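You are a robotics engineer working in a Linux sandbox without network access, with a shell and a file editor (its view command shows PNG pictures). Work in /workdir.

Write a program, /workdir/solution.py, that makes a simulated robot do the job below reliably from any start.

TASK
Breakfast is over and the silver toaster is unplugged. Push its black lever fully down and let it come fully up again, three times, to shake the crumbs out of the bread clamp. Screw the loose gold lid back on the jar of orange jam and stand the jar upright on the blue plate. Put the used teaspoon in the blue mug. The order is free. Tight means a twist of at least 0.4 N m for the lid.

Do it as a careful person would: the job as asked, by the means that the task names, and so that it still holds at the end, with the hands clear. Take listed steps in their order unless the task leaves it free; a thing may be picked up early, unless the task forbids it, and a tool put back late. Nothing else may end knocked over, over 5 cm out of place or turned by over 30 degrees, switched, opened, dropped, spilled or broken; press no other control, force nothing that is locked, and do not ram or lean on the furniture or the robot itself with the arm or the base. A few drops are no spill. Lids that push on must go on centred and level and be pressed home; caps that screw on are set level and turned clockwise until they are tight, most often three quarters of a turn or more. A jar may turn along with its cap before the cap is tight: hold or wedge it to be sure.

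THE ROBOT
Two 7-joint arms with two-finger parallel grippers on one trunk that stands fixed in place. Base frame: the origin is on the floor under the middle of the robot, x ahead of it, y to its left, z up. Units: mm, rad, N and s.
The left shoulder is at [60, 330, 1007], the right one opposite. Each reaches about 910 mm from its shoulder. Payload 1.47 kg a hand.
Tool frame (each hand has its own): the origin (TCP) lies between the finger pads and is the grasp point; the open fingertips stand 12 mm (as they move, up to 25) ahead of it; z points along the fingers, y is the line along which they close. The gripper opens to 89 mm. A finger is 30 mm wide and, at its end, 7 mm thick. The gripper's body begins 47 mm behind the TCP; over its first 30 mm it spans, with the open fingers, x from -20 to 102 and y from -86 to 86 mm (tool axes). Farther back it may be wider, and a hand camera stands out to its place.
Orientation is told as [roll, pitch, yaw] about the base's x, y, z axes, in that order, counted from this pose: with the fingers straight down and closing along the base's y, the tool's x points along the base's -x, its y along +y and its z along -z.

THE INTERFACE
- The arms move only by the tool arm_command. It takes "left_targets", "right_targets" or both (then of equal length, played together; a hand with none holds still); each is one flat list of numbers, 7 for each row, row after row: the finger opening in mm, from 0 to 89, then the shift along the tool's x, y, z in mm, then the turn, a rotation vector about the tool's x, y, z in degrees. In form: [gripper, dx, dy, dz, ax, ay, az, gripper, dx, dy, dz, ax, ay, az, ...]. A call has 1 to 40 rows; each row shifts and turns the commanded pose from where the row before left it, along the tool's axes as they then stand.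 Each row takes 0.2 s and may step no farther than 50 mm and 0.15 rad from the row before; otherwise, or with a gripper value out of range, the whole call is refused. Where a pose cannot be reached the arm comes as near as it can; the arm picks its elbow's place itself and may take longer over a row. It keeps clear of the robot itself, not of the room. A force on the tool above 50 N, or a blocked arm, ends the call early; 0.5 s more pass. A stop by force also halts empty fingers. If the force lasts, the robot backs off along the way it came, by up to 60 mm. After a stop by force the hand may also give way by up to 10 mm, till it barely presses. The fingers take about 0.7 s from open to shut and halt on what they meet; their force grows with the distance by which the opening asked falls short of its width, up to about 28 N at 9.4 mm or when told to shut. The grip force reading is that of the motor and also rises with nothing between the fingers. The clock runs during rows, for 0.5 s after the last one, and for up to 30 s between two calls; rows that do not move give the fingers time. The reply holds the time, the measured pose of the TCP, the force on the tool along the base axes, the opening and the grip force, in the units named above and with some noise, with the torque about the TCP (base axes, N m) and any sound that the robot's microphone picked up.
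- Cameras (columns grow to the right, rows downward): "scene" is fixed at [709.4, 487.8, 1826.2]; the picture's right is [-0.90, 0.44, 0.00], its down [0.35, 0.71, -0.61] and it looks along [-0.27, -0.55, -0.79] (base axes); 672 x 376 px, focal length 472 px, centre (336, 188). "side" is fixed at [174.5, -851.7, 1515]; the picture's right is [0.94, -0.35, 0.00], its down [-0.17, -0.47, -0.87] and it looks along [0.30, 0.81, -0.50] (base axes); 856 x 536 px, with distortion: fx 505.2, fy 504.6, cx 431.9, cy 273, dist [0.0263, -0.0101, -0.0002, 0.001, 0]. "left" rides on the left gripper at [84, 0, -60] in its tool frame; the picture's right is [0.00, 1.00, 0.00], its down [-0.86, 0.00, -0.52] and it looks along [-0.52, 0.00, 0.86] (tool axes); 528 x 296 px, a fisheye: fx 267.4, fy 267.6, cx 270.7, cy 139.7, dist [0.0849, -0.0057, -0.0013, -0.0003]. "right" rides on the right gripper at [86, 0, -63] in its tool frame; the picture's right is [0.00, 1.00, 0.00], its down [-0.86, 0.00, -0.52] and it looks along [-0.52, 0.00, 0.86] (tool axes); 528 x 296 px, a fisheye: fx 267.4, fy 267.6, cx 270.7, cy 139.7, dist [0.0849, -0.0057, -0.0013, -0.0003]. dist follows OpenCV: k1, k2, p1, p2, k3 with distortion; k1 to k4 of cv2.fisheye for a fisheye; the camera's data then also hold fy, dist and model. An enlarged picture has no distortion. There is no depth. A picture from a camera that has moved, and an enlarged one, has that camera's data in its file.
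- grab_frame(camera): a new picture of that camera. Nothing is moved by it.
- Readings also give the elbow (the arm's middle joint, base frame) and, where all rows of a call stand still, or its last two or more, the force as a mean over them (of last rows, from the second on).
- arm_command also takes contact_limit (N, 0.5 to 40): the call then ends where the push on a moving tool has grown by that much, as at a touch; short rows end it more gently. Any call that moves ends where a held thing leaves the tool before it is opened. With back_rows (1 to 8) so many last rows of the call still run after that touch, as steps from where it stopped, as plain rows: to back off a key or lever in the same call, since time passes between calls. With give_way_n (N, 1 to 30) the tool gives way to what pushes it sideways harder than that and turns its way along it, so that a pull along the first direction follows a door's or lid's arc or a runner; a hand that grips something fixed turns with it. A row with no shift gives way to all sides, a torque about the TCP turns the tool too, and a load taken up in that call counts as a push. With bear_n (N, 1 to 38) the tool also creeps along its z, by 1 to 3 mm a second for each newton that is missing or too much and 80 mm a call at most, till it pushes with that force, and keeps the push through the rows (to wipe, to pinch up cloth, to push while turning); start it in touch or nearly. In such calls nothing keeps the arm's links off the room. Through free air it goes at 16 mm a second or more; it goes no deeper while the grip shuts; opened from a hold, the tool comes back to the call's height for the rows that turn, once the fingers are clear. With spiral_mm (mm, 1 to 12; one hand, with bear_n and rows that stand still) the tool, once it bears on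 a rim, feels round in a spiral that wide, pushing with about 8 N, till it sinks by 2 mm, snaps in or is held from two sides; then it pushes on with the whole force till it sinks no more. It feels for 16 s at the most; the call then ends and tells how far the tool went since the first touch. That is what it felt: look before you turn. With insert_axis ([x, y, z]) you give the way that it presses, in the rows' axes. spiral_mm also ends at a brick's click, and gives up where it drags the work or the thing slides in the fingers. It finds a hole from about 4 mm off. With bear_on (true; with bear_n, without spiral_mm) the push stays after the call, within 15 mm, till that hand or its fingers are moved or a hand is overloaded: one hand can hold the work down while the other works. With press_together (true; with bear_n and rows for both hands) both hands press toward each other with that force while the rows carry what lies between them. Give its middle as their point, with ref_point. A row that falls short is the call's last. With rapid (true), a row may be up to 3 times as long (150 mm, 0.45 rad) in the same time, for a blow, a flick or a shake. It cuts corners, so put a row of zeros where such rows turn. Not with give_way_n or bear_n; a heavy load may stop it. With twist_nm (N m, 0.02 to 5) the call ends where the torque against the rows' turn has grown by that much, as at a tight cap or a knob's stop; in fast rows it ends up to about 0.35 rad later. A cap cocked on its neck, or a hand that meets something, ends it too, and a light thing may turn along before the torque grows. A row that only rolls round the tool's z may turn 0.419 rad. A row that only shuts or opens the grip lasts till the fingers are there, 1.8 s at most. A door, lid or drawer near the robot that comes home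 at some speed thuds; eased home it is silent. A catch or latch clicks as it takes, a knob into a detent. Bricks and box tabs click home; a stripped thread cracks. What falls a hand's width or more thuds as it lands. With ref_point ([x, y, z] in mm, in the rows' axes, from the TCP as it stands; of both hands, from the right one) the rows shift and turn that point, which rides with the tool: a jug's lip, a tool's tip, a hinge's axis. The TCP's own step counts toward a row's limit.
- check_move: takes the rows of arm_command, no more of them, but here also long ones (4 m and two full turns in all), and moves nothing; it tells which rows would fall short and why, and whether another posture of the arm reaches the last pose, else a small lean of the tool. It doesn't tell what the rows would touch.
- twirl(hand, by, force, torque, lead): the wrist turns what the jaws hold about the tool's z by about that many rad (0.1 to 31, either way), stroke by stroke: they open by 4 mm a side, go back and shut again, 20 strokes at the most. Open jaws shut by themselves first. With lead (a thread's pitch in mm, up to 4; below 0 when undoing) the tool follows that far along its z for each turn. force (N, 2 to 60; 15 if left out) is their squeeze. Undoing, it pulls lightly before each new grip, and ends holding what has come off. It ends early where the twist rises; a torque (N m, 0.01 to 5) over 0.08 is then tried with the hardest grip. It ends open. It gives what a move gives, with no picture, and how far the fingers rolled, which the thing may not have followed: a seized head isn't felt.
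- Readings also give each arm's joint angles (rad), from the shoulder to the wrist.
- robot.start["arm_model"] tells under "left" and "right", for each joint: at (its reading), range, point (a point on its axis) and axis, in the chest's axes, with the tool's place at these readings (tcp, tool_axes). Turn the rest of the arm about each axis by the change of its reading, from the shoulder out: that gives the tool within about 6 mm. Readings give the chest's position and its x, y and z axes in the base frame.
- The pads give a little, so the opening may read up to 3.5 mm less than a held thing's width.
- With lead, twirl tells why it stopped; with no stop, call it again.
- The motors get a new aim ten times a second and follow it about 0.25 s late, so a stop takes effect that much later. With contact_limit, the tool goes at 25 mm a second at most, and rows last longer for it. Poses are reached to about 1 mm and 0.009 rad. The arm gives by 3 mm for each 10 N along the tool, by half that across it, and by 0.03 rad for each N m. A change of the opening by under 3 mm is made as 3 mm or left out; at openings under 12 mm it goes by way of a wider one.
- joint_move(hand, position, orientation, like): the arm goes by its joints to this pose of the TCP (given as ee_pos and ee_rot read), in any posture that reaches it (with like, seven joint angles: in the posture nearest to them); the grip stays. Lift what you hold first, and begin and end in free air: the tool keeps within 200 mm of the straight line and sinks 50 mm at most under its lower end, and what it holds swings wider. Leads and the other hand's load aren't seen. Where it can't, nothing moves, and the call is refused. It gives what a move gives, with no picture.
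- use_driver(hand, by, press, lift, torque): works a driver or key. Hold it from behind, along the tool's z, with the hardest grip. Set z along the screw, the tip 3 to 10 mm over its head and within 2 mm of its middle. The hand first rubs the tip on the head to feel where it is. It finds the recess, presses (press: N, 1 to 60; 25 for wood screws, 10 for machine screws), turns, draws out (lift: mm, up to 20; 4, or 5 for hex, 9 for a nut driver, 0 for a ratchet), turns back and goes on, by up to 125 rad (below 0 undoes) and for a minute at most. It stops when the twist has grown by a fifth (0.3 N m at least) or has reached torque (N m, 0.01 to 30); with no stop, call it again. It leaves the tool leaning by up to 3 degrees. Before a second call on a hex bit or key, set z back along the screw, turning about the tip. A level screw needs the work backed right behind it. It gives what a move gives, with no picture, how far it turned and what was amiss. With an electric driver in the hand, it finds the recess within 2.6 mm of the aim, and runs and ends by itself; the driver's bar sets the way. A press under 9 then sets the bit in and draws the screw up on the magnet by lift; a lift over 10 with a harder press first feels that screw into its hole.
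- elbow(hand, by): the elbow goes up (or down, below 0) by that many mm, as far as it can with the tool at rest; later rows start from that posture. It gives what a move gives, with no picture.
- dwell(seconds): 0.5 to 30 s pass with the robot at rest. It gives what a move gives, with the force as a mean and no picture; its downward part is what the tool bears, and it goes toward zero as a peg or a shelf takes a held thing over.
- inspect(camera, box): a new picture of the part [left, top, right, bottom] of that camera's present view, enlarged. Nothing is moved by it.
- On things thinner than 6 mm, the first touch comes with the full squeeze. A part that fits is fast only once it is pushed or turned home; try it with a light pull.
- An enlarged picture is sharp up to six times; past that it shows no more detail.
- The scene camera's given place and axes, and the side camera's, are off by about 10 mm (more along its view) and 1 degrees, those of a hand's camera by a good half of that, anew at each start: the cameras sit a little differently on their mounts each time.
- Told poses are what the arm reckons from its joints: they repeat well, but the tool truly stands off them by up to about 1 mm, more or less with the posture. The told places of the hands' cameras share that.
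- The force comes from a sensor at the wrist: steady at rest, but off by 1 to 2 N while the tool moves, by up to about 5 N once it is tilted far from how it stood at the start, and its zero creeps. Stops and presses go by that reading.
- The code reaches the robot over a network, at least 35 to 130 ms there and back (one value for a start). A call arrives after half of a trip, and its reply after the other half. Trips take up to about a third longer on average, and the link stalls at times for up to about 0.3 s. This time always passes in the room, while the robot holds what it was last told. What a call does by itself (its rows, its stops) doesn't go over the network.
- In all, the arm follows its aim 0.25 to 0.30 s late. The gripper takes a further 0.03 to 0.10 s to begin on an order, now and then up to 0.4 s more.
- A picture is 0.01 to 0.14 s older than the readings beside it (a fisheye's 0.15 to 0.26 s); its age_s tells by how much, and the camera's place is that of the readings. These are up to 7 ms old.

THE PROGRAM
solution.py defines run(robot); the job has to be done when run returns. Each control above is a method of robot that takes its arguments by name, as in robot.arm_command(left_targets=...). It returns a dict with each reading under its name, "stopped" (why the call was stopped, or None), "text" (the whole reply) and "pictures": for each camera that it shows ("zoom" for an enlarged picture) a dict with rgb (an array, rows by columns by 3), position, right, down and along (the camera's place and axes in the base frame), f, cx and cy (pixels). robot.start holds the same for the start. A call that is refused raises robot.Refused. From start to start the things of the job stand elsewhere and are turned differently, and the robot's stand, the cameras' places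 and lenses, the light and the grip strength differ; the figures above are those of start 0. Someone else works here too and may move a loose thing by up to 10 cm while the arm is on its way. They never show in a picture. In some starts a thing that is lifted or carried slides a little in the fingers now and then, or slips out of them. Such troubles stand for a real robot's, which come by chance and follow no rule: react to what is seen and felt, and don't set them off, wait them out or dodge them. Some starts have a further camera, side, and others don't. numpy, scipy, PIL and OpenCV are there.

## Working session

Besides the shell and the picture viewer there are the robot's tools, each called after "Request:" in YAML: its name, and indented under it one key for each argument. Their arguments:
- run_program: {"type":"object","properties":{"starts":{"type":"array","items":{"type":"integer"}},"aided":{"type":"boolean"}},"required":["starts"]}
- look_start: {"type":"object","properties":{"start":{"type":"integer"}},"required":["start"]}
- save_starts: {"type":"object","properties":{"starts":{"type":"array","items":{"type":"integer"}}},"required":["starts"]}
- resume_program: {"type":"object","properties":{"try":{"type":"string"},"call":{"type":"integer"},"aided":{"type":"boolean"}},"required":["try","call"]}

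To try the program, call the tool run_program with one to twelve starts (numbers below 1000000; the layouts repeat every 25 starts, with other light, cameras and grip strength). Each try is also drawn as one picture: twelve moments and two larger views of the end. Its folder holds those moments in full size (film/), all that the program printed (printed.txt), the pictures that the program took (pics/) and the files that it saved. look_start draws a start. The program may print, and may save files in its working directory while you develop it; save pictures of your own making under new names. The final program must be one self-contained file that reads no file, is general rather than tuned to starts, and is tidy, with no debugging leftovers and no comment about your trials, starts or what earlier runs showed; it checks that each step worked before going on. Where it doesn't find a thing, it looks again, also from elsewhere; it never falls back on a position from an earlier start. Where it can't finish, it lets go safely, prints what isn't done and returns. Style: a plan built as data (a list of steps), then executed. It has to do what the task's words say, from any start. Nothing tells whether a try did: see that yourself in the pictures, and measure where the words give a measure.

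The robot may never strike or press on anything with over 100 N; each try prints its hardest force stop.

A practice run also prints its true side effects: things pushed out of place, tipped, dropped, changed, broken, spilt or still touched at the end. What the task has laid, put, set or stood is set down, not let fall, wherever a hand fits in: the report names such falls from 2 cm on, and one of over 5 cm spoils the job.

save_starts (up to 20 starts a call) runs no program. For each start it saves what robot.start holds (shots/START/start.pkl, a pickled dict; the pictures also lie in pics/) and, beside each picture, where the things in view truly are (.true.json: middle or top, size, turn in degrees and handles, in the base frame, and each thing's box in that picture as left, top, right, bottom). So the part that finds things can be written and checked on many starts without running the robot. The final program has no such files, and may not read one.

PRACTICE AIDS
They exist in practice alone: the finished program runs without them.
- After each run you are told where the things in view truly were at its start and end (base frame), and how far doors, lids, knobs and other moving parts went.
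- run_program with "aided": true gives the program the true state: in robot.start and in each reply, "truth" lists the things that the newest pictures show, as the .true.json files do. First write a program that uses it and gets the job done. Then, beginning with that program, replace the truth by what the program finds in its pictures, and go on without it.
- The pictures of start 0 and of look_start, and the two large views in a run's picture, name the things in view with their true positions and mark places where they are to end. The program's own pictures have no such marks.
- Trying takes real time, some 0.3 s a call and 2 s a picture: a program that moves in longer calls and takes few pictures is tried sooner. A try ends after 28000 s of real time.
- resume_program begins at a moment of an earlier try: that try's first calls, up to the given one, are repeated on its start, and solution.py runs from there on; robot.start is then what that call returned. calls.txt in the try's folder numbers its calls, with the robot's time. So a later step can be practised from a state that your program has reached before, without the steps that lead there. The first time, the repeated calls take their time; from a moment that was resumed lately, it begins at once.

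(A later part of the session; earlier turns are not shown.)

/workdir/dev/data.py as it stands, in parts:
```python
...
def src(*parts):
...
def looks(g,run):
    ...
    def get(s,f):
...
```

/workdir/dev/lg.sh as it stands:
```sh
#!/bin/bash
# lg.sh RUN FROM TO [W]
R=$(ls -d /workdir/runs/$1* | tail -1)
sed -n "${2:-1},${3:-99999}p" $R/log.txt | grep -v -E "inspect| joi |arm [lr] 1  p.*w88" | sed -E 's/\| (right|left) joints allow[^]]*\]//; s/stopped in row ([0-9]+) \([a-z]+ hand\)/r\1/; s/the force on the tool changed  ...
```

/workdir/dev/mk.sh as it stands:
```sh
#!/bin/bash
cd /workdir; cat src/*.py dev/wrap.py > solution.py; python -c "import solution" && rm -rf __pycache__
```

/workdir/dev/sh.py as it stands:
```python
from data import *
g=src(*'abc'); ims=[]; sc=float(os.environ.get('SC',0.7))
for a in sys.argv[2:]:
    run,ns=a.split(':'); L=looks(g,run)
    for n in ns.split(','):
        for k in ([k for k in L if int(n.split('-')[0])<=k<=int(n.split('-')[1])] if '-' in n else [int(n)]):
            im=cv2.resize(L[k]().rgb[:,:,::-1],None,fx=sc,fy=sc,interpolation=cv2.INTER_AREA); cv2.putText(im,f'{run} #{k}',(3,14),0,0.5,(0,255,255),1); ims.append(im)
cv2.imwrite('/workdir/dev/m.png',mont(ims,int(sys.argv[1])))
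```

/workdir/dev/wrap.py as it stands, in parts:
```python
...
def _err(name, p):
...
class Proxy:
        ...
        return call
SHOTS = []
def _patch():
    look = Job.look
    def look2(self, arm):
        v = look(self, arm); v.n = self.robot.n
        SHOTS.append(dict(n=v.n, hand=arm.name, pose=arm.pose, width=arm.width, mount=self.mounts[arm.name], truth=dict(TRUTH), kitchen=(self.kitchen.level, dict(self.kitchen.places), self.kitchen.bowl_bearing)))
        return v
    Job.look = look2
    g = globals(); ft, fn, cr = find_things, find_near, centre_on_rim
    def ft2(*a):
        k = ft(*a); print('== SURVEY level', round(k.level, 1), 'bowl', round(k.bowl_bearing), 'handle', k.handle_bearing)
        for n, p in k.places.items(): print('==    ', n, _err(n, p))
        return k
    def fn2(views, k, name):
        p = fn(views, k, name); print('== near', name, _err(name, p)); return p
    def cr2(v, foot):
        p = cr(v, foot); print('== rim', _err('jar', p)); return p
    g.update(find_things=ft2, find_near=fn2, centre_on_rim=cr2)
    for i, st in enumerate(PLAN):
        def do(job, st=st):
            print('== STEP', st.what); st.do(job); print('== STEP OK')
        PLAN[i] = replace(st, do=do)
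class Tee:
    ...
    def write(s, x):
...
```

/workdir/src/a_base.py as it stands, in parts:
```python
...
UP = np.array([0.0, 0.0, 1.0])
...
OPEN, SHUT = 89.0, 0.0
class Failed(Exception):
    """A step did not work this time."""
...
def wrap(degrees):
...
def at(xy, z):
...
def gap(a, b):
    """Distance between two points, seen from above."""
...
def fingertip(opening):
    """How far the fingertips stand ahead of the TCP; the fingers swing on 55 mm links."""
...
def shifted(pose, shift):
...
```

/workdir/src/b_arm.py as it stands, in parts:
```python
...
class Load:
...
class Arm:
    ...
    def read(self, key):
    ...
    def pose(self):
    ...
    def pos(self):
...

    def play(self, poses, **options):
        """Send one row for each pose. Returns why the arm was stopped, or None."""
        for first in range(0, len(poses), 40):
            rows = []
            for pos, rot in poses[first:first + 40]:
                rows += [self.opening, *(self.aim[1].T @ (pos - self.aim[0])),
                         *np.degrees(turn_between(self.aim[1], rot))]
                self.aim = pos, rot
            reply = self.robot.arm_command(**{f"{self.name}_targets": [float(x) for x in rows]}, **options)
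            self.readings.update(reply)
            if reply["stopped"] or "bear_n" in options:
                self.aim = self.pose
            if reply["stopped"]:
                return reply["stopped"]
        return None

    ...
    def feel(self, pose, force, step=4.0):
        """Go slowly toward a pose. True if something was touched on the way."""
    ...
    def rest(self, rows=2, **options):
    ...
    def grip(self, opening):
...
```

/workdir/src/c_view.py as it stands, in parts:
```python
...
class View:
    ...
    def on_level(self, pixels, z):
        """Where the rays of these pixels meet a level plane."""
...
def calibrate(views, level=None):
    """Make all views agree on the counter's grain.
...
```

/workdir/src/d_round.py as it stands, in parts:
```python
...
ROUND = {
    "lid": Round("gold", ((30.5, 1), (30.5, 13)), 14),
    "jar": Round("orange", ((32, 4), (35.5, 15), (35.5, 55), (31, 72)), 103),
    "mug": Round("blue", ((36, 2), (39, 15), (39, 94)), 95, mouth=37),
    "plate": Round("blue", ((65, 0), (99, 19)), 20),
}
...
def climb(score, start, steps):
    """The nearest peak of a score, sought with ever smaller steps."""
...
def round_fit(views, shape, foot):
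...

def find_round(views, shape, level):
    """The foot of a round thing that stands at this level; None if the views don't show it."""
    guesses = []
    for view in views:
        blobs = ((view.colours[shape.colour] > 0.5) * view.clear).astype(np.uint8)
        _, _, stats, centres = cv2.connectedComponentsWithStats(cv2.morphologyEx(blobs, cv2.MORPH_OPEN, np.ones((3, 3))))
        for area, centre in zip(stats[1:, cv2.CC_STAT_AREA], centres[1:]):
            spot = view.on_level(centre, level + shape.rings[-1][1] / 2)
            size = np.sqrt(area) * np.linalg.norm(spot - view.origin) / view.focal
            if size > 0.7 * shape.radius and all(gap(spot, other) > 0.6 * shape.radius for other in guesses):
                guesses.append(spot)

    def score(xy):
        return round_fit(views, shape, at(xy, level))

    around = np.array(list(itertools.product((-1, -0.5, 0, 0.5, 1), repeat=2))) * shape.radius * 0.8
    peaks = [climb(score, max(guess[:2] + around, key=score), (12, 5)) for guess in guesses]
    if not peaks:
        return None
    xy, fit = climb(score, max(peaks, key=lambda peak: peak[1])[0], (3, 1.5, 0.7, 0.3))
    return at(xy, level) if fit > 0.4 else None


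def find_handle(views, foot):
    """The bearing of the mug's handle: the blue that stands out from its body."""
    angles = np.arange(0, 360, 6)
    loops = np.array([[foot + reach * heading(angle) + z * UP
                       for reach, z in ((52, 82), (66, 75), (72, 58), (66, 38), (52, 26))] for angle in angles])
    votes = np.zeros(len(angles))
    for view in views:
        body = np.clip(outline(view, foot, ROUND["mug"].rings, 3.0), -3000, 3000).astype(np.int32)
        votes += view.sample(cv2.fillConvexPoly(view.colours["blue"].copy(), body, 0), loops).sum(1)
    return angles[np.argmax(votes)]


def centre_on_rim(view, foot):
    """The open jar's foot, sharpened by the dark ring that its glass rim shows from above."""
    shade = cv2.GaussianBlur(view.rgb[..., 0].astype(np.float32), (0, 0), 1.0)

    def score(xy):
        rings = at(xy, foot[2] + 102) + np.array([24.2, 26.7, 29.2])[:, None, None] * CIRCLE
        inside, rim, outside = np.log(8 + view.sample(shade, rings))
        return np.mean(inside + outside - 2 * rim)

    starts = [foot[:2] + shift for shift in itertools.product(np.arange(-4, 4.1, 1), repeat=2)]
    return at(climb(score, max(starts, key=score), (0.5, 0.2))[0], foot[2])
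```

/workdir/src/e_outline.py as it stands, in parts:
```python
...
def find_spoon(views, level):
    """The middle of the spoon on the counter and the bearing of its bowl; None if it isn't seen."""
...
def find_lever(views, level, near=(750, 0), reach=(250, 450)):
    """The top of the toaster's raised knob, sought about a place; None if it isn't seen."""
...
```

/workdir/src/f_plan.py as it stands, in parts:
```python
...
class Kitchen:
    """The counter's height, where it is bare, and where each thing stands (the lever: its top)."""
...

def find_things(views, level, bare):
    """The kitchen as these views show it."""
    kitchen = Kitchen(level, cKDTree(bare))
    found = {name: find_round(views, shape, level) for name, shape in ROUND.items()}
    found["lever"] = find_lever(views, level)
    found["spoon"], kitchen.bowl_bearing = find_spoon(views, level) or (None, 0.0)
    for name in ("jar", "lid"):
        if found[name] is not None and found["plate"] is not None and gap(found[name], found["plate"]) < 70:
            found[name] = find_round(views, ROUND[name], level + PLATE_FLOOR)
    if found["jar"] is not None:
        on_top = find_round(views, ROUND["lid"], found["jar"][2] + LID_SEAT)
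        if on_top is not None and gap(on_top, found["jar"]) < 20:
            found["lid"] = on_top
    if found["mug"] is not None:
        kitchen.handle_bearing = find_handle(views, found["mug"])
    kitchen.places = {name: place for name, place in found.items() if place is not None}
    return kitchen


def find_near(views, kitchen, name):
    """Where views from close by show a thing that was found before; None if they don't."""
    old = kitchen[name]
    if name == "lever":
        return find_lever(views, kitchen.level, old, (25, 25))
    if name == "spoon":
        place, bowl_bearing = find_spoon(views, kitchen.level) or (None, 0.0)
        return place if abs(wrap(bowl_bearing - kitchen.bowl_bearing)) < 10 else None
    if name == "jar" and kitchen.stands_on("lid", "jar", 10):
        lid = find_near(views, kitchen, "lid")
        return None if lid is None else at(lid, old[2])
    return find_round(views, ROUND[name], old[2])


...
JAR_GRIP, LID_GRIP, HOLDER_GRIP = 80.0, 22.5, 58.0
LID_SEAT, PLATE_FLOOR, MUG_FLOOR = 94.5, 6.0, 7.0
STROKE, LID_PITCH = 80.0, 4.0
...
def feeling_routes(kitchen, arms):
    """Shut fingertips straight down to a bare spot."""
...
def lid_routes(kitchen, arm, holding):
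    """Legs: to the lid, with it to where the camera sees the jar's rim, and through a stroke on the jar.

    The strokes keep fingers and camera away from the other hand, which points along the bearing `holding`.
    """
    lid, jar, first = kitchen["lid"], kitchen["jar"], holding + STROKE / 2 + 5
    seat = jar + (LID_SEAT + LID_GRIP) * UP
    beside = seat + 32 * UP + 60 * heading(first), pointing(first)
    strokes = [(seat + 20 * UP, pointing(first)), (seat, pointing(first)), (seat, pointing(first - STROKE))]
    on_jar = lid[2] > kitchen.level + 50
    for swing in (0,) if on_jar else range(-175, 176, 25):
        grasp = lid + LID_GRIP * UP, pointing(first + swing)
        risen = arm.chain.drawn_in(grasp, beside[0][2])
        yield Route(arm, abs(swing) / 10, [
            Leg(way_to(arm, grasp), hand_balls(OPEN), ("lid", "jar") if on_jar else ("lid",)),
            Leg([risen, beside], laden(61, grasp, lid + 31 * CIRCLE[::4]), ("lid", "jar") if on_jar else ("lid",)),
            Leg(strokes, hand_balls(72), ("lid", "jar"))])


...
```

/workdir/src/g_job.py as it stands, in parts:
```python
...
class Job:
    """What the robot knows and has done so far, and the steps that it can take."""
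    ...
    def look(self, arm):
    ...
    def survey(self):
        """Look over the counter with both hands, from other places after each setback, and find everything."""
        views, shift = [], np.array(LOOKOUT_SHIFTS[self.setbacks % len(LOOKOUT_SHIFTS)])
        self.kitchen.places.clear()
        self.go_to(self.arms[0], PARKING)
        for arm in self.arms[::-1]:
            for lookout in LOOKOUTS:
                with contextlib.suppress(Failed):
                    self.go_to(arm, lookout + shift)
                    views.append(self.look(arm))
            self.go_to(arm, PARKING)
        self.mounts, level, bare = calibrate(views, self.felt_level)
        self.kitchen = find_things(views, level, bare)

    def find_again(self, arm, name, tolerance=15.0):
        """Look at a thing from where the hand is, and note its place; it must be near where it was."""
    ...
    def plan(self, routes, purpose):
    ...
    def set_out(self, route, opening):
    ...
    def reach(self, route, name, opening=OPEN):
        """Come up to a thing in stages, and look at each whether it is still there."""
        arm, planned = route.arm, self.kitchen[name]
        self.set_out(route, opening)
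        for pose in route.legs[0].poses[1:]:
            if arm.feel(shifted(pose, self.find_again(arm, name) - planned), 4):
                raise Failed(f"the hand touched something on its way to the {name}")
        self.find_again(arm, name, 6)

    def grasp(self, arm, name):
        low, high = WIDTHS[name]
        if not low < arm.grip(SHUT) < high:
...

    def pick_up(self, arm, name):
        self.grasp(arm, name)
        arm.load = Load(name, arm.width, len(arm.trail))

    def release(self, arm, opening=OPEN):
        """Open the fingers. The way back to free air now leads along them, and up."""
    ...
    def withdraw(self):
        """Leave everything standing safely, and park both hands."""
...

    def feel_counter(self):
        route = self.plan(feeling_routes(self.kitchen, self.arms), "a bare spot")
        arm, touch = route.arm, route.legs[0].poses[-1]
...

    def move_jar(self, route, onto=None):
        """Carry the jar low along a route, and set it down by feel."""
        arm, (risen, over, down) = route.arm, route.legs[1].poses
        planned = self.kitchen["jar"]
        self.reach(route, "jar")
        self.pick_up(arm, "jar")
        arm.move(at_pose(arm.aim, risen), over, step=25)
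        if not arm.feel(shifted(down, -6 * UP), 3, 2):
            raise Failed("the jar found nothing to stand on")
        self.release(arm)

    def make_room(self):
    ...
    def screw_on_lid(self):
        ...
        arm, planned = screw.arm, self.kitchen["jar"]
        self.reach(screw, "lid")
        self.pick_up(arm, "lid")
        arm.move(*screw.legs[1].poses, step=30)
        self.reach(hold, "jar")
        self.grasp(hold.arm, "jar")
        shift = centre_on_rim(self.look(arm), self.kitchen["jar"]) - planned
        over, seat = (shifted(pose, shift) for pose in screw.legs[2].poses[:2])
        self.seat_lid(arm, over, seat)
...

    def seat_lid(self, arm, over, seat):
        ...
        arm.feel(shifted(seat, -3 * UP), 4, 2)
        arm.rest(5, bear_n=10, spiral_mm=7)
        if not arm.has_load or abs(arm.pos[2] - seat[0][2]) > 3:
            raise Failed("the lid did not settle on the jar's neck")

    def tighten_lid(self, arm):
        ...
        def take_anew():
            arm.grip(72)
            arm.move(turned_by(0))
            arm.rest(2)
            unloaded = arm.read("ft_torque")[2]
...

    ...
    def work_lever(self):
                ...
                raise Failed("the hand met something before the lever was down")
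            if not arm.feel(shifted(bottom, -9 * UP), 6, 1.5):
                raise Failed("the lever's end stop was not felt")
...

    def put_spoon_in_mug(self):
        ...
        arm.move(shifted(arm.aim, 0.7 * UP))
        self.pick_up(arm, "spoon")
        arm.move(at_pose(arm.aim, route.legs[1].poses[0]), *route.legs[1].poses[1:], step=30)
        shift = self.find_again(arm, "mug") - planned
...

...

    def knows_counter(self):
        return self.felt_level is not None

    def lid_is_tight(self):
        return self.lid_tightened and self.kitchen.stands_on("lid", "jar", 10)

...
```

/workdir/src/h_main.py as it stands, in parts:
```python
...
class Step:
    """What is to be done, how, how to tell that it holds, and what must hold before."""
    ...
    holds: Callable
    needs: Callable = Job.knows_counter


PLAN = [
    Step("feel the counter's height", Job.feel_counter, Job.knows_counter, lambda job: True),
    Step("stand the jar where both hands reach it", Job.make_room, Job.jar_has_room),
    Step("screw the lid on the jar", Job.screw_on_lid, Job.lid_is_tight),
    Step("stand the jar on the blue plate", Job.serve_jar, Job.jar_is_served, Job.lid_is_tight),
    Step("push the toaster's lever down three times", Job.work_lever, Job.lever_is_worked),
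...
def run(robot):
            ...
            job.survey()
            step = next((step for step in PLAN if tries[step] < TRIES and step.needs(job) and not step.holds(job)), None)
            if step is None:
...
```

View /workdir/dev/m.png

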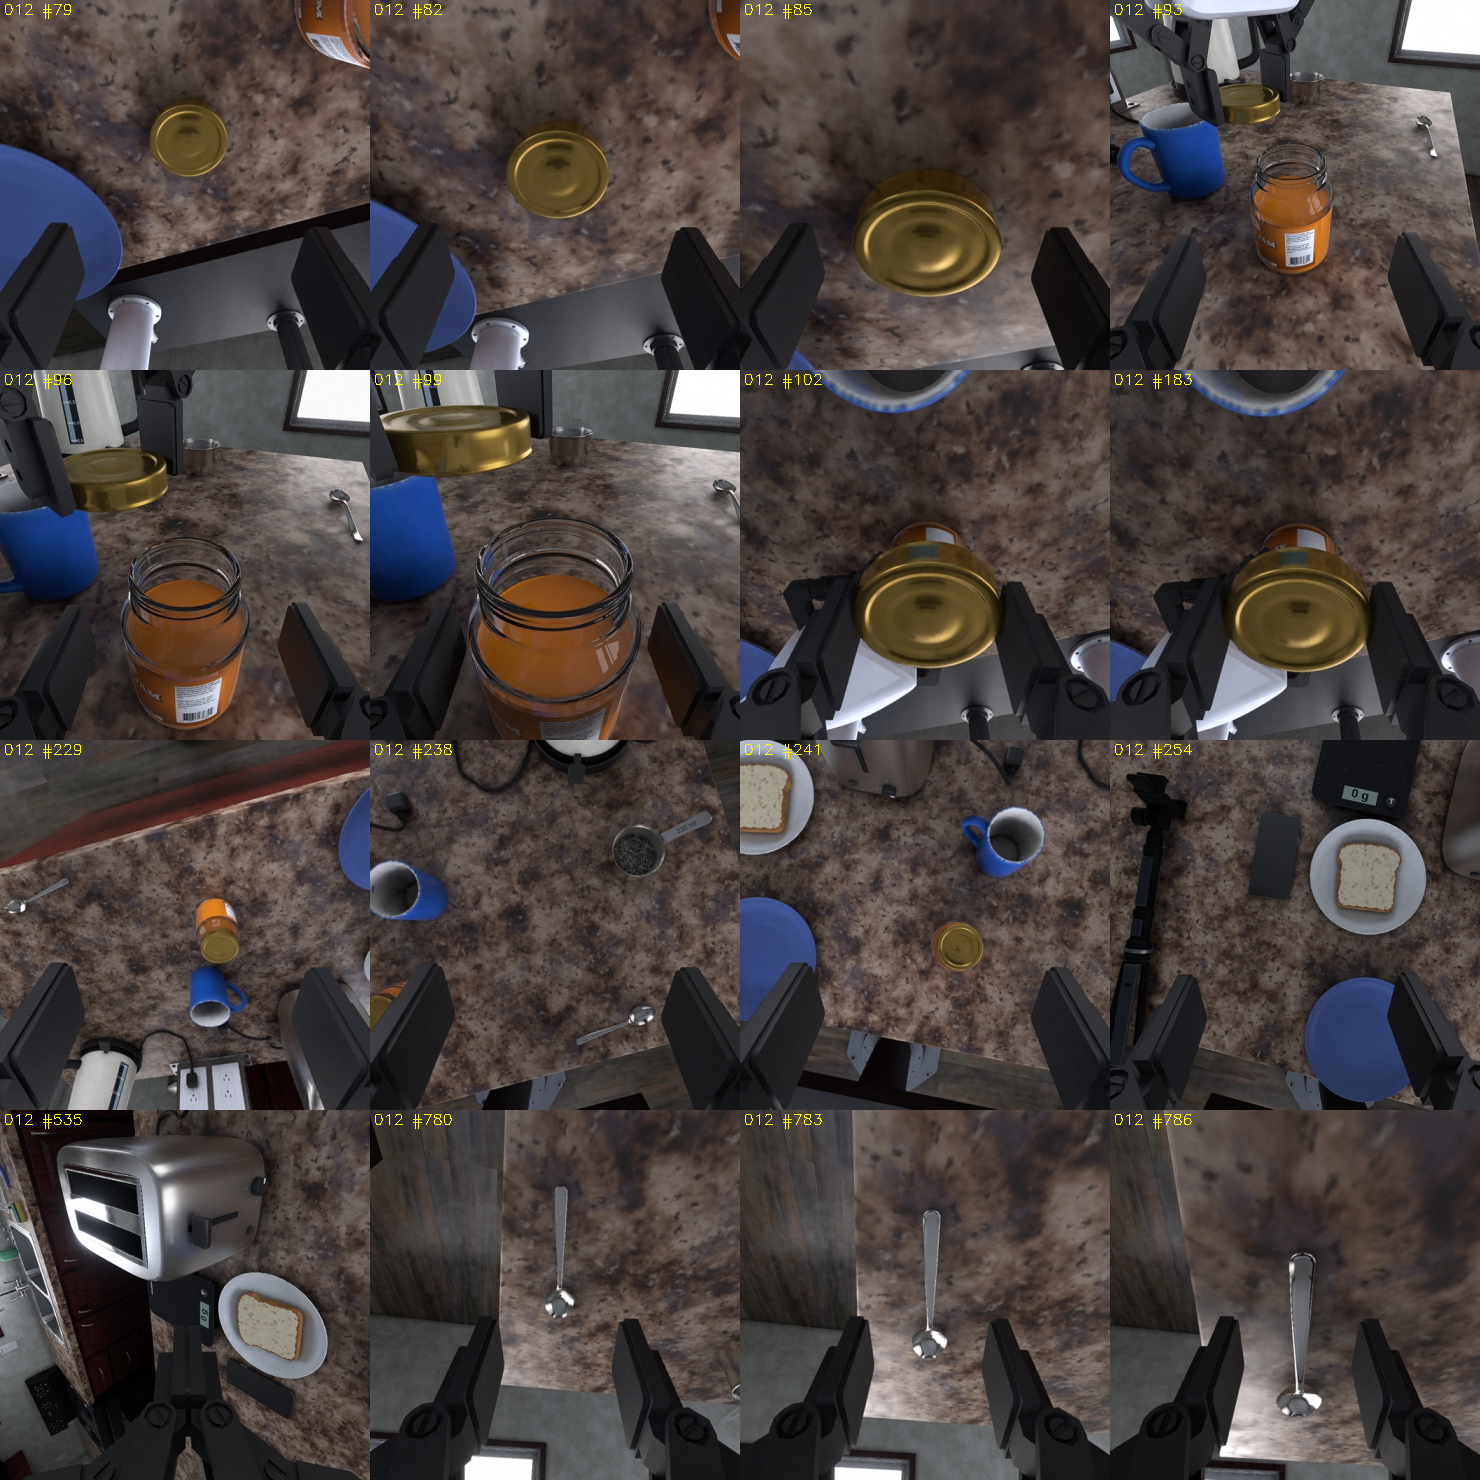

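```bash
cd /workdir && python - <<'E'
def sub(f,a,b):
    s=open(f).read(); assert a in s,(f,a); open(f,'w').write(s.replace(a,b))
s=open('src/d_round.py').read()
s=s[:s.index('\n\ndef centre_on_rim')]
a=s.index('def find_round'); b=s.index('def find_handle')
s=s[:a]+'''def round_guesses(views, shape, level):
    """Places under big enough patches of the thing's colour."""
    guesses = []
    for view in views:
        patches = ((view.colours[shape.colour] > 0.5) * view.clear).astype(np.uint8)
        _, _, stats, centres = cv2.connectedComponentsWithStats(cv2.morphologyEx(patches, cv2.MORPH_OPEN, np.ones((3, 3))))
        for area, centre in zip(stats[1:, cv2.CC_STAT_AREA], centres[1:]):
            spot = view.on_level(centre, level + shape.rings[-1][1] / 2)
            size = np.sqrt(area) * np.linalg.norm(spot - view.origin) / view.focal
            if size > 0.7 * shape.radius and all(gap(spot, other) > 0.6 * shape.radius for other in guesses):
                guesses.append(spot[:2])
    return guesses


def find_round(views, shape, *levels):
    """The foot of a round thing that stands at one of these levels; None if the views don't show it."""
    around = np.array(list(itertools.product((-1, -0.5, 0, 0.5, 1), repeat=2))) * shape.radius * 0.8
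    best, best_fit = None, 0.4
    for level in levels:
        def score(xy):
            return round_fit(views, shape, at(xy, level))

        peaks = [climb(score, max(guess + around, key=score), (12, 5)) for guess in round_guesses(views, shape, level)]
        if peaks:
            xy, fit = climb(score, max(peaks, key=lambda peak: peak[1])[0], (3, 1.5, 0.7, 0.3))
            if fit > best_fit:
                best, best_fit = at(xy, level), fit
    return best


'''+s[b:]
open('src/d_round.py','w').write(s)

s=open('src/f_plan.py').read()
a=s.index('def find_things'); b=s.index('def find_near')
s=s[:a]+'''def find_things(views, level, bare):
    """The kitchen as these views show it."""
    kitchen = Kitchen(level, cKDTree(bare))

    def note(name, place):
        if place is not None:
            kitchen.places[name] = place

    note("plate", find_round(views, ROUND["plate"], level))
    note("mug", find_round(views, ROUND["mug"], level))
    note("lever", find_lever(views, level))
    spoon, kitchen.bowl_bearing = find_spoon(views, level) or (None, 0.0)
    note("spoon", spoon)
    if "mug" in kitchen.places:
        kitchen.handle_bearing = find_handle(views, kitchen["mug"])
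    for name, heights in (("jar", (0.0,)), ("lid", (0.0, LID_CLOSED))):
        place = find_round(views, ROUND[name], *(level + height for height in heights))
        if place is not None and "plate" in kitchen.places and gap(place, kitchen["plate"]) < 70:
            place = find_round(views, ROUND[name], place[2] + PLATE_FLOOR)
        note(name, place)
    lid = kitchen.places.get("lid")
    if lid is not None and lid[2] >= level + LID_CLOSED and gap(lid, kitchen.places.get("jar", lid)) < 30:
        note("jar", lid - LID_CLOSED * UP)
    return kitchen


'''+s[b:]
s=s.replace("LID_SEAT, PLATE_FLOOR, MUG_FLOOR = 94.5, 6.0, 7.0","LID_SEAT, LID_CLOSED, PLATE_FLOOR, MUG_FLOOR = 94.5, 92.0, 6.0, 7.0")
s=s.replace("with it to where the camera sees the jar's rim, and through","with it to beside the jar's mouth, and through")
open('src/f_plan.py','w').write(s)

f='src/g_job.py'
sub(f,'''        self.mounts, level, bare = calibrate(views, self.felt_level)
        self.kitchen = find_things(views, level, bare)
''','''        if self.felt_level is None:
            self.take_in(views)
            self.feel_counter()
        self.take_in(views)

    def take_in(self, views):
        self.mounts, level, bare = calibrate(views, self.felt_level)
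        self.kitchen = find_things(views, level, bare)

    def feel_counter(self):
        route = self.plan(feeling_routes(self.kitchen, self.arms), "a bare spot")
        arm, touch = route.arm, route.legs[0].poses[-1]
        self.set_out(route, SHUT)
        if not arm.feel(shifted(touch, -10 * UP), 3, 2) or abs(arm.pos[2] - touch[0][2]) > 8:
            raise Failed("the counter was not felt where it was seen")
        self.felt_level = arm.pos[2] - fingertip(SHUT) - 0.5
        self.withdraw()
''')
s=open(f).read()
a=s.rindex('    def feel_counter'); b=s.index('    def move_jar'); s=s[:a]+s[b:]
a=s.index('    def knows_counter'); b=s.index('    def lid_is_tight'); s=s[:a]+s[b:]
open(f,'w').write(s)
sub(f,'''        self.find_again(arm, name, 6)

    def grasp(self, arm, name):
''','''
    def take(self, route, name):
        self.reach(route, name)
        self.find_again(route.arm, name, 6)
        self.grasp(route.arm, name)

    def grasp(self, arm, name):
''')
sub(f,'''    def pick_up(self, arm, name):
        self.grasp(arm, name)
        arm.load = Load(name, arm.width, len(arm.trail))

''','')
sub(f,'''        planned = self.kitchen["jar"]
        self.reach(route, "jar")
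        self.pick_up(arm, "jar")
''','''        self.take(route, "jar")
        arm.take_up("jar")
''')
sub(f,'''        self.reach(screw, "lid")
        self.pick_up(arm, "lid")
''','''        self.take(screw, "lid")
        arm.take_up("lid")
''')
sub(f,'''        self.reach(hold, "jar")
        self.grasp(hold.arm, "jar")
        shift = centre_on_rim(self.look(arm), self.kitchen["jar"]) - planned
''','''        self.take(hold, "jar")
        centring = hold.arm.pose[1][:, 1]
        shift = at(self.kitchen["jar"] + centring * (centring @ (hold.arm.pos - self.kitchen["jar"])) - planned, 0)
''')
sub(f,'''            self.release(arm)
        self.lid_t''','''            self.release(arm, 72)
        self.lid_t''')
sub(f,'''        arm.rest(5, bear_n=10, spiral_mm=7)
        if not arm.has_load or abs(arm.pos[2] - seat[0][2]) > 3:
            raise Failed("the lid did not settle on the jar's neck")
''','''        for _ in range(3):
            arm.rest(5, bear_n=10, spiral_mm=7)
            if arm.has_load and abs(arm.pos[2] - seat[0][2]) < 2.5:
                return
        raise Failed("the lid did not settle on the jar's neck")
''')
sub(f,'''            arm.grip(72)
''','''            arm.grip(72)
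            arm.aim = arm.pose
''')
sub(f,'''            if not arm.feel(shifted(bottom, -9 * UP), 6, 1.5):''','''            if not arm.feel(shifted(bottom, -18 * UP), 6, 1.5) or abs(arm.pos[2] - bottom[0][2]) > 7:''')
sub(f,'''        self.pick_up(arm, "spoon")
''','''        self.grasp(arm, "spoon")
        arm.take_up("spoon")
''')
sub('src/b_arm.py','''    def play(self''','''    def take_up(self, name):
        self.load = Load(name, self.width, len(self.trail))

    def play(self''')
f='src/h_main.py'
sub(f,'''    Step("feel the counter's height", Job.feel_counter, Job.knows_counter, lambda job: True),
''','')
sub(f,"needs: Callable = Job.knows_counter","needs: tuple = ()")
sub(f,"Job.screw_on_lid, Job.lid_is_tight)","Job.screw_on_lid, Job.lid_is_tight, (Job.jar_has_room,))")
sub(f,"Job.jar_is_served, Job.lid_is_tight)","Job.jar_is_served, (Job.lid_is_tight,))")
sub(f,'''    needs: tuple = ()
''','''    needs: tuple = ()

    def is_due(self, job):
        return not self.holds(job) and all(need(job) for need in self.needs)
''')
sub(f,"step.needs(job) and not step.holds(job)), None)","step.is_due(job)), None)")
f='dev/wrap.py'
sub(f,"ft, fn, cr = find_things, find_near, centre_on_rim","ft, fn = find_things, find_near")
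sub(f,'''    def cr2(v, foot):
        p = cr(v, foot); print('== rim', _err('jar', p)); return p
''','')
sub(f,", centre_on_rim=cr2","")
sub(f,"SHOTS = []","SHOTS = []\nTRIES = 2")
E
cat > dev/t_sv.py <<'E'
from data import *
g=src(*'abcdef'); L=looks(g,sys.argv[1]); a,b=map(int,sys.argv[2:4])
V=[L[k]() for k in L if a<=k<=b]; t=time.time(); m,z,bare=g['calibrate'](V,914.9); print(len(V),time.time()-t)
K=g['find_things'](V,z,bare); print(K.places,time.time()-t)
E
cd dev; python t_sv.py 012 229 257; ./mk.sh
```

```text
10 2.419405698776245
{'plate': array([469.94, 206.32, 914.9 ]), 'mug': array([ 710.76, -155.08,  914.9 ]), 'lever': array([ 760.6,   70. , 1076.9]), 'spoon': array([ 427.99, -409.76,  914.9 ]), 'lid': array([ 549.36, -105.54, 1006.9 ]), 'jar': array([ 549.36, -105.54,  914.9 ])} 9.07261037826538
```

Request:
run_program:
  starts: [0,1]
  aided: true

```text
start 0: the program ran to its end; ended at 876 s after 471 calls; force stops 0; side effects: none; picture: runs/013_start0/film.png
truly, at the start (base frame, mm): toaster lever middle [881.0, 70.0, 1041.0], slid to -0.0 (shut 0.0, open 76.0); apricot jam jar middle [552.0, -107.0, 966.0], turned 132.0 degrees; side plate top [470.0, 205.0, 921.0], turned -168.0 degrees; teaspoon middle [430.0, -412.0, 922.0], turned -80.0 degrees; mug blue top [713.0, -156.0, 922.0], turned 72.0 degrees; side plate middle [470.0, 205.0, 925.0], turned -168.0 degrees; lid middle [500.0, 20.0, 922.0], turned -90.0 degrees
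truly, at the end (base frame, mm): toaster lever middle [881.0, 70.0, 1041.0], slid to -0.0 (shut 0.0, open 76.0); apricot jam jar middle [471.0, 206.0, 973.0], turned 154.0 degrees; side plate top [470.0, 205.0, 921.0], turned -168.0 degrees; teaspoon middle [430.0, -413.0, 922.0], turned -80.0 degrees; mug blue top [713.0, -156.0, 922.0], turned 72.0 degrees; third tripod leg middle [405.0, 585.0, 958.0], turned to 2.7 degrees (shut 0.0, open 52.0); lid middle [471.0, 206.0, 1021.0], turned 33.0 degrees; second tripod leg middle [408.0, 572.0, 928.0], turned to 2.2 degrees (shut 0.0, open 52.0); first tripod leg middle [404.0, 615.0, 930.0], turned to 7.7 degrees (shut 0.0, open 52.0)
truly, parts that move: toaster lever slides from 0 (shut) to 76 (open) mm: -0 at the start, -0 to 74.8 on the way, -0 at the end; third tripod leg turns from 0 (shut) to 52 (open) degrees: 2.7 at the start, 2.7 to 2.7 on the way, 2.7 at the end; second tripod leg turns from 0 (shut) to 52 (open) degrees: 2.2 at the start, 2.2 to 2.2 on the way, 2.2 at the end; first tripod leg turns from 0 (shut) to 52 (open) degrees: 7.7 at the start, 7.7 to 7.7 on the way, 7.7 at the end; kettle lid turns from 0 (shut) to 82 (open) degrees: -0 at the start, -0 to -0 on the way, -0 at the end; kettle switch turns from 0 (shut) to 14 (open) degrees: 0 at the start, 0 to 0 on the way, 0 at the end; toaster browning dial turns from 0 (shut) to 250 (open) degrees: 100 at the start, 100 to 100 on the way, 100 at the end; toaster cancel button slides from 0 (shut) to 2 (open) mm: -0 at the start, -0 to -0 on the way, -0 at the end
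Setback: the jar is no longer where it was
Setback: the mug is no longer where it was
Setback: the mug is no longer where it was
Not done: put the teaspoon in the blue mug

start 1: the program ran to its end; ended at 766 s after 413 calls; force stops 0; side effects: none; picture: runs/013_start1/film.png
truly, at the start (base frame, mm): toaster lever middle [931.0, 120.0, 1041.0], slid to -0.0 (shut 0.0, open 76.0); apricot jam jar middle [691.0, 77.0, 966.0], turned -175.0 degrees; side plate top [524.0, 479.0, 921.0], turned -82.0 degrees; teaspoon middle [536.0, -97.0, 922.0], turned -64.0 degrees; mug blue top [617.0, -400.0, 922.0], turned -126.0 degrees; lid middle [550.0, 70.0, 922.0], turned -90.0 degrees
truly, at the end (base frame, mm): toaster lever middle [931.0, 120.0, 1041.0], slid to -0.0 (shut 0.0, open 76.0); apricot jam jar middle [461.0, 161.0, 966.0], turned -174.0 degrees; side plate top [524.0, 479.0, 921.0], turned -82.0 degrees; teaspoon middle [607.0, -87.0, 922.0], turned -68.0 degrees; mug blue top [617.0, -400.0, 922.0], turned -126.0 degrees; lid middle [461.0, 161.0, 1017.0], turned -140.0 degrees; third tripod leg middle [455.0, 635.0, 958.0], turned to 2.7 degrees (shut 0.0, open 52.0); side plate middle [524.0, 479.0, 925.0], turned -82.0 degrees; second tripod leg middle [458.0, 622.0, 928.0], turned to 2.2 degrees (shut 0.0, open 52.0); first tripod leg middle [454.0, 665.0, 930.0], turned to 7.7 degrees (shut 0.0, open 52.0)
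truly, parts that move: toaster lever slides from 0 (shut) to 76 (open) mm: -0 at the start, -0 to 75 on the way, -0 at the end; third tripod leg turns from 0 (shut) to 52 (open) degrees: 2.7 at the start, 2.7 to 2.7 on the way, 2.7 at the end; second tripod leg turns from 0 (shut) to 52 (open) degrees: 2.2 at the start, 2.2 to 2.2 on the way, 2.2 at the end; first tripod leg turns from 0 (shut) to 52 (open) degrees: 7.7 at the start, 7.7 to 7.7 on the way, 7.7 at the end; kettle switch turns from 0 (shut) to 14 (open) degrees: 0 at the start, 0 to 0 on the way, 0 at the end; kettle lid turns from 0 (shut) to 82 (open) degrees: -0 at the start, -0 to -0 on the way, -0 at the end; toaster browning dial turns from 0 (shut) to 250 (open) degrees: 100 at the start, 100 to 100 on the way, 100 at the end; toaster cancel button slides from 0 (shut) to 2 (open) mm: -0 at the start, -0 to -0 on the way, -0 at the end
Setback: the left arm fell short
Setback: the jar is no longer where it was
Setback: the mug is no longer where it was
Setback: the spoon is no longer where it was
Not done: screw the lid on the jar; stand the jar on the blue plate; put the teaspoon in the blue mug
```

```bash
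cd /workdir; cat > dev/ctx.sh <<'E'
#!/bin/bash
# ctx.sh RUN N [W]: N lines before each setback
R=$(ls -d /workdir/runs/$1* | tail -1)
grep -v -E "arm [lr] 1  p.*w88" $R/log.txt | grep -B ${2:-8} Setback | sed -E 's/\| (right|left) joints allow[^]]*\]//; s/stopped in row ([0-9]+) \([a-z]+ hand\)/r\1/; s/the force on the tool changed by as much as was asked.*/touch/; s/; the commanded pose.*//; s/, /,/g' | cut -c1-${3:-200}
E
chmod +x dev/ctx.sh; dev/ctx.sh 013_start0 7; echo; dev/ctx.sh 013_start1 9 300
```

```text
== near jar [548.6,-105.1,914.9] err [-3.4,1.9]
#62 127s arm l 20 {'contact_limit': 4} p[536.8,-76.5,1000.4] F[0.2,0.0,0.3] T[0.09,-0.02,0.0] w88.8  
#64 inspect left
== near jar [549.5,-105.7,914.9] err [-2.5,1.3]
#65 131s arm l 10 {'contact_limit': 4} p[547.2,-99.5,973.2] F[0.1,0.2,0.4] T[0.09,-0.02,-0.01] w88.8  
#67 inspect left
== near jar [558.9,-115.6,914.9] err [6.9,-8.6]
Setback: the jar is no longer where it was
--
#353 664s arm r 3  p[569.4,-282.8,1085.2] F[0.3,0.0,-0.3] T[-0.01,0.06,0.04] w8.4  
#354 665s arm r 3  p[569.5,-282.1,1085.0] F[0.4,0.0,-0.2] T[0.01,0.09,0.03] w8.4  
#355 667s arm r 3  p[569.7,-282.8,1084.8] F[0.3,0.0,-0.1] T[0.0,0.06,0.04] w8.4  
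#356 670s arm r 13  p[690.0,-191.2,1128.1] F[0.1,-0.4,-0.7] T[0.07,0.01,0.07] w8.4  
#357 671s arm r 1  p[689.9,-191.0,1127.9] F[0.1,-0.4,-0.4] T[0.05,0.02,0.07] w8.4  
#358 inspect right
== near mug None
Setback: the mug is no longer where it was
--
#421 788s arm r 3  p[568.7,-282.1,1085.5] F[0.0,-0.1,-0.3] T[0.03,0.04,0.04] w8.0  
#422 789s arm r 3  p[568.0,-281.7,1084.4] F[0.2,0.0,-0.2] T[0.01,0.05,0.04] w8.0  
#423 791s arm r 3  p[568.2,-281.5,1084.4] F[0.5,-0.1,-0.4] T[0.02,0.1,0.02] w8.0  
#424 794s arm r 13  p[689.1,-189.5,1127.6] F[0.2,-0.5,-0.3] T[0.05,0.04,0.08] w8.0  
#425 795s arm r 1  p[688.9,-189.6,1127.4] F[0.3,-0.3,-0.5] T[0.06,0.04,0.08] w8.0  
#426 inspect right
== near mug None
Setback: the mug is no longer where it was

#121 224s arm r 1  p[458.6,152.9,971.2] F[-0.4,-0.3,-0.7] T[0.11,-0.08,0.02] w69.6  
#122 225s arm l 4  p[460.6,160.0,1063.5] F[-0.1,-0.5,0.1] T[0.08,-0.02,0.0] w60.7  
#123 226s arm l 1  p[460.0,160.4,1051.5] F[-0.4,-0.4,-0.4] T[0.05,-0.06,0.0] w60.7  
#124 229s arm l 12 {'contact_limit': 4} p[460.3,160.2,1032.2] F[-0.6,-1.1,0.1] T[0.11,-0.11,0.0] w60.7 STOP r12: touch
#125 246s arm l 5 {'bear_n': 10,'spiral_mm': 7} p[459.0,164.4,1032.2] F[-2.9,-7.6,8.1] T[-0.11,0.01,0.01] w60.7   the left tool went since the first touch: [-1.4,4.4,0.3]
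#126 250s arm l 16 {'twist_nm': 0.2} p[459.2,164.1,1031.3] F[-5.2,-6.4,10.4] T[-0.18,-0.09,0.04] w60.7  
#127 252s arm l 1  p[459.0,162.9,1031.6] F[0.1,-0.4,-0.2] T[0.05,0.01,0.01] w71.6  
#128 256s arm l 16  p[459.7,170.6,1024.3] F[-0.2,-0.5,0.0] T[0.07,-0.03,0.01] w71.6  
#129 257s arm l 1  p[459.7,170.7,1024.3] F[-0.1,-0.5,0.1] T[0.08,-0.01,0.0] w71.6  
Setback: the left arm fell short
--
== near lid [460.4,156.5,1005.4] err [0.4,-3.5]
#183 348s arm l 1  p[460.2,157.4,1029.4] F[0.1,-0.3,2.8] T[0.08,0.07,-0.02] w60.7  
#184 349s arm l 2  p[457.4,158.2,1063.4] F[0.0,-0.5,-5.4] T[0.06,0.0,0.0] w60.7  
#185 350s arm l 4  p[427.9,210.2,1063.0] F[0.0,-0.5,-5.1] T[0.06,0.0,0.0] w60.7  
#187 356s joi r 0  p[432.9,56.4,1188.8] F[-0.2,-0.3,-0.4] T[0.04,-0.04,0.05] w88.8  
#188 357s arm r 6  p[433.1,55.9,1024.7] F[-0.5,-0.7,-0.6] T[0.07,-0.04,0.0] w88.8  
#190 inspect right
== near lid [436.3,292.0,1005.4] err [9.3,80.0]
== near jar [436.3,292.0,913.4] err [8.3,80.0]
Setback: the jar is no longer where it was
--
#316 591s arm r 7  p[525.1,-73.4,1084.1] F[-0.1,-0.6,-1.1] T[0.09,-0.02,0.02] w7.9  
#317 594s arm r 10  p[576.6,-248.7,1083.4] F[-0.3,-0.8,-0.8] T[0.12,-0.05,0.04] w7.9  
#318 596s arm r 6  p[577.1,-247.7,1084.1] F[-0.4,-0.6,-0.9] T[0.09,-0.07,0.02] w7.9  
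#319 598s arm r 6  p[576.8,-248.1,1084.1] F[-0.2,-0.3,-0.6] T[0.06,-0.04,0.02] w7.9  
#320 599s arm r 6  p[576.6,-248.0,1084.0] F[-0.3,-0.8,-0.9] T[0.13,-0.04,-0.01] w7.9  
#321 603s arm r 13  p[584.5,-425.3,1126.8] F[-0.5,-0.3,-1.0] T[0.07,-0.12,0.0] w7.9  
#322 603s arm r 1  p[584.4,-424.6,1127.1] F[-0.4,0.0,-1.0] T[0.04,-0.11,-0.01] w7.9  
#323 inspect right
== near mug None
Setback: the mug is no longer where it was
--
#370 699s joi r 0  p[481.3,-67.7,1188.3] F[-0.3,-0.2,-0.6] T[0.01,-0.05,0.03] w50.2  
#371 700s arm r 6  p[515.7,-47.0,1049.8] F[-0.4,-0.5,-0.4] T[0.07,-0.07,0.04] w50.2  
#372 701s arm r 1  p[515.4,-46.8,1049.8] F[-0.3,-0.7,-0.4] T[0.1,-0.05,0.04] w50.2  
#373 inspect right
== near spoon [540.1,-96.3,913.4] err [1.1,-0.3]
#374 705s arm r 14 {'contact_limit': 4} p[521.7,-59.8,997.5] F[-0.4,-0.4,-0.4] T[0.05,-0.06,0.03] w50.2  
#375 706s arm r 1  p[521.7,-59.6,997.6] F[-0.4,-0.3,-0.2] T[0.04,-0.06,0.03] w50.2  
#376 inspect right
== near spoon None
Setback: the spoon is no longer where it was
```

```bash
cd /workdir && grep -E "^#12[5-9] " runs/013_start1/log.txt | cut -c1-600; dev/lg.sh 013_start1 34 175 170 | grep -v "^#.* 1  p" | head -90
```

```text
#125 246s arm l 5 {'bear_n': 10, 'spiral_mm': 7} p[459.0, 164.4, 1032.2] F[-2.9, -7.6, 8.1] T[-0.11, 0.01, 0.01] w60.7  | left joints allow a turn about the tool's z of: [5.585, -0.524] the left tool went since the first touch: [-1.4, 4.4, 0.3]
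#126 250s arm l 16 {'twist_nm': 0.2} p[459.2, 164.1, 1031.3] F[-5.2, -6.4, 10.4] T[-0.18, -0.09, 0.04] w60.7  | left joints allow a turn about the tool's z of: [4.189, -1.92]
#127 252s arm l 1  p[459.0, 162.9, 1031.6] F[0.1, -0.4, -0.2] T[0.05, 0.01, 0.01] w71.6  | left joints allow a turn about the tool's z of: [4.189, -1.92]
#128 256s arm l 16  p[459.7, 170.6, 1024.3] F[-0.2, -0.5, 0.0] T[0.07, -0.03, 0.01] w71.6  | left joints allow a turn about the tool's z of: [5.585, -0.524]
#129 257s arm l 1  p[459.7, 170.7, 1024.3] F[-0.1, -0.5, 0.1] T[0.08, -0.01, 0.0] w71.6  | left joints allow a turn about the tool's z of: [5.585, -0.524]
== SURVEY level 913.9 bowl 296 handle 234
==     plate [522.0,477.1,913.9] err [-2.0,-1.9]
==     mug [617.5,-400.0,913.9] err [0.5,-0.0]
==     lever [810.0,118.4,1075.9] err [-2.0,-1.6]
==     spoon [536.3,-97.5,913.9] err [0.3,-0.5]
==     jar [688.4,77.0,913.9] err [-2.6,-0.0]
==     lid [550.0,69.3,913.9] err [-0.0,-0.7]
#36 67s arm l 8  p[480.2,19.9,968.1] F[0.1,-0.3,0.3] T[0.03,0.01,0.0] w0.0  
#37 71s arm l 20 {'contact_limit': 3} p[479.8,20.3,938.2] F[-0.1,-0.1,0.6] T[0.07,0.02,0.0] w0.0 STOP r18: touch
#38 72s arm l 2  p[480.0,19.5,967.9] F[0.1,-0.3,-0.4] T[0.04,0.02,0.0] w0.0  
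#39 74s arm l 8  p[464.3,30.9,1189.5] F[-0.4,-0.2,-0.3] T[0.02,-0.05,0.0] w0.0  
== SURVEY level 913.4 bowl 296 handle 234
==     plate [522.3,476.9,913.4] err [-1.7,-2.1]
==     mug [617.6,-400.3,913.4] err [0.6,-0.3]
==     lever [811.0,118.0,1075.4] err [-1.0,-2.0]
==     spoon [536.4,-97.4,913.4] err [0.4,-0.4]
==     jar [688.9,77.1,913.4] err [-2.1,0.1]
==     lid [550.1,68.6,913.4] err [0.1,-1.4]
== STEP stand the jar where both hands reach it
#45 93s arm l 4  p[653.8,90.9,1096.7] F[-0.1,0.3,0.3] T[-0.04,0.0,0.0] w88.8  
== near jar [690.3,75.9,913.4] err [-0.7,-1.1]
#48 98s arm l 14 {'contact_limit': 4} p[673.0,83.4,1044.7] F[0.3,0.5,0.1] T[-0.07,0.05,-0.02] w88.8  
== near jar [690.9,75.8,913.4] err [-0.1,-1.2]
#51 102s arm l 14 {'contact_limit': 4} p[690.6,76.7,992.9] F[0.3,0.4,0.4] T[-0.05,0.06,-0.01] w88.8  
== near jar [693.3,74.6,913.4] err [2.3,-2.4]
#55 106s arm l 3  p[689.7,76.7,1033.1] F[0.1,0.0,-4.6] T[0.0,0.0,0.0] w71.6  
#56 109s arm l 16  p[459.5,160.2,1033.6] F[0.3,0.2,-4.7] T[-0.03,0.04,-0.01] w71.6  
#57 114s arm l 23 {'contact_limit': 3} p[459.1,160.6,993.8] F[0.4,0.3,-2.5] T[-0.05,0.04,0.0] w71.6 STOP r22: touch
== STEP OK
#59 116s arm l 2  p[441.4,167.8,1045.7] F[-0.4,0.2,-0.6] T[-0.03,-0.07,0.0] w88.8  
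#60 118s arm l 6  p[442.1,167.9,1188.1] F[0.4,0.1,-0.4] T[-0.02,0.03,-0.01] w88.8  
== SURVEY level 913.4 bowl 296 handle 234
==     plate [522.8,477.1,913.4] err [-1.2,-1.9]
==     mug [617.7,-400.6,913.4] err [0.7,-0.6]
==     lever [813.4,120.4,1075.4] err [1.4,0.4]
==     spoon [536.5,-97.9,913.4] err [0.5,-0.9]
==     jar [457.6,158.0,913.4] err [-1.4,-2.0]
==     lid [549.7,68.8,913.4] err [-0.3,-1.2]
== STEP screw the lid on the jar
#98 188s arm l 6  p[549.7,68.9,1045.8] F[-0.2,-0.7,0.0] T[0.1,-0.04,0.01] w88.8  
== near lid [549.9,70.4,913.4] err [-0.1,0.4]
#101 193s arm l 14 {'contact_limit': 4} p[549.3,70.0,991.4] F[0.1,-0.5,-0.1] T[0.07,0.0,0.02] w88.8  
== near lid [550.0,70.9,913.4] err [-0.0,0.9]
#104 197s arm l 14 {'contact_limit': 4} p[549.8,69.7,936.6] F[-0.1,-0.1,0.1] T[0.0,-0.02,0.01] w88.8  
== near lid [550.1,71.3,913.4] err [0.1,1.3]
#108 202s arm l 7  p[548.9,67.5,1063.9] F[-0.2,-0.2,-0.4] T[0.02,-0.04,0.01] w60.7  
#109 204s arm l 10  p[425.9,208.7,1063.1] F[-0.2,-0.5,-0.4] T[0.06,-0.04,0.01] w60.7  
#112 212s arm r 6  p[432.0,55.6,1024.7] F[-0.4,-0.5,-0.7] T[0.08,-0.05,0.01] w88.8  
== near jar [458.5,156.6,913.4] err [-0.5,-3.4]
#115 217s arm r 20 {'contact_limit': 4} p[452.0,127.1,998.7] F[-0.4,-0.6,-0.5] T[0.06,-0.05,0.0] w88.8  
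== near jar [459.3,158.3,913.4] err [0.3,-1.7]
#118 221s arm r 10 {'contact_limit': 4} p[457.9,153.1,971.1] F[-0.3,-0.8,-0.6] T[0.08,-0.05,0.02] w88.8  
== near jar [460.9,161.5,913.4] err [1.9,1.5]
#122 225s arm l 4  p[460.6,160.0,1063.5] F[-0.1,-0.5,0.1] T[0.08,-0.02,0.0] w60.7  
#124 229s arm l 12 {'contact_limit': 4} p[460.3,160.2,1032.2] F[-0.6,-1.1,0.1] T[0.11,-0.11,0.0] w60.7 STOP r12: touch
#125 246s arm l 5 {'bear_n': 10,'spiral_mm': 7} p[459.0,164.4,1032.2] F[-2.9,-7.6,8.1] T[-0.11,0.01,0.01] w60.7   the left tool went since the first touch: [-1.4,4.4,0.3]
#126 250s arm l 16 {'twist_nm': 0.2} p[459.2,164.1,1031.3] F[-5.2,-6.4,10.4] T[-0.18,-0.09,0.04] w60.7  
#128 256s arm l 16  p[459.7,170.6,1024.3] F[-0.2,-0.5,0.0] T[0.07,-0.03,0.01] w71.6  
Setback: the left arm fell short
#130 258s arm l 2  p[460.2,170.2,1079.0] F[-0.3,-0.6,-0.7] T[0.09,-0.04,0.0] w71.6  
#131 259s arm l 4  p[460.3,170.2,1189.0] F[-0.1,-0.3,-0.2] T[0.03,0.0,0.01] w71.6  
#135 265s arm r 2  p[451.8,127.0,998.2] F[-0.7,-0.5,-0.6] T[0.06,-0.05,-0.04] w88.8  
#136 266s arm r 3  p[431.8,56.6,1025.2] F[-0.3,-0.6,-0.8] T[0.1,-0.04,0.02] w88.8  
#137 268s arm r 6  p[431.7,56.6,1189.0] F[-0.3,-0.6,-0.7] T[0.1,-0.05,0.01] w88.8  
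```

```bash
cd /workdir/dev && python sh.py 3 013_start0:67,358,426 013_start1:323,373,376
```

```text
(no output)
```

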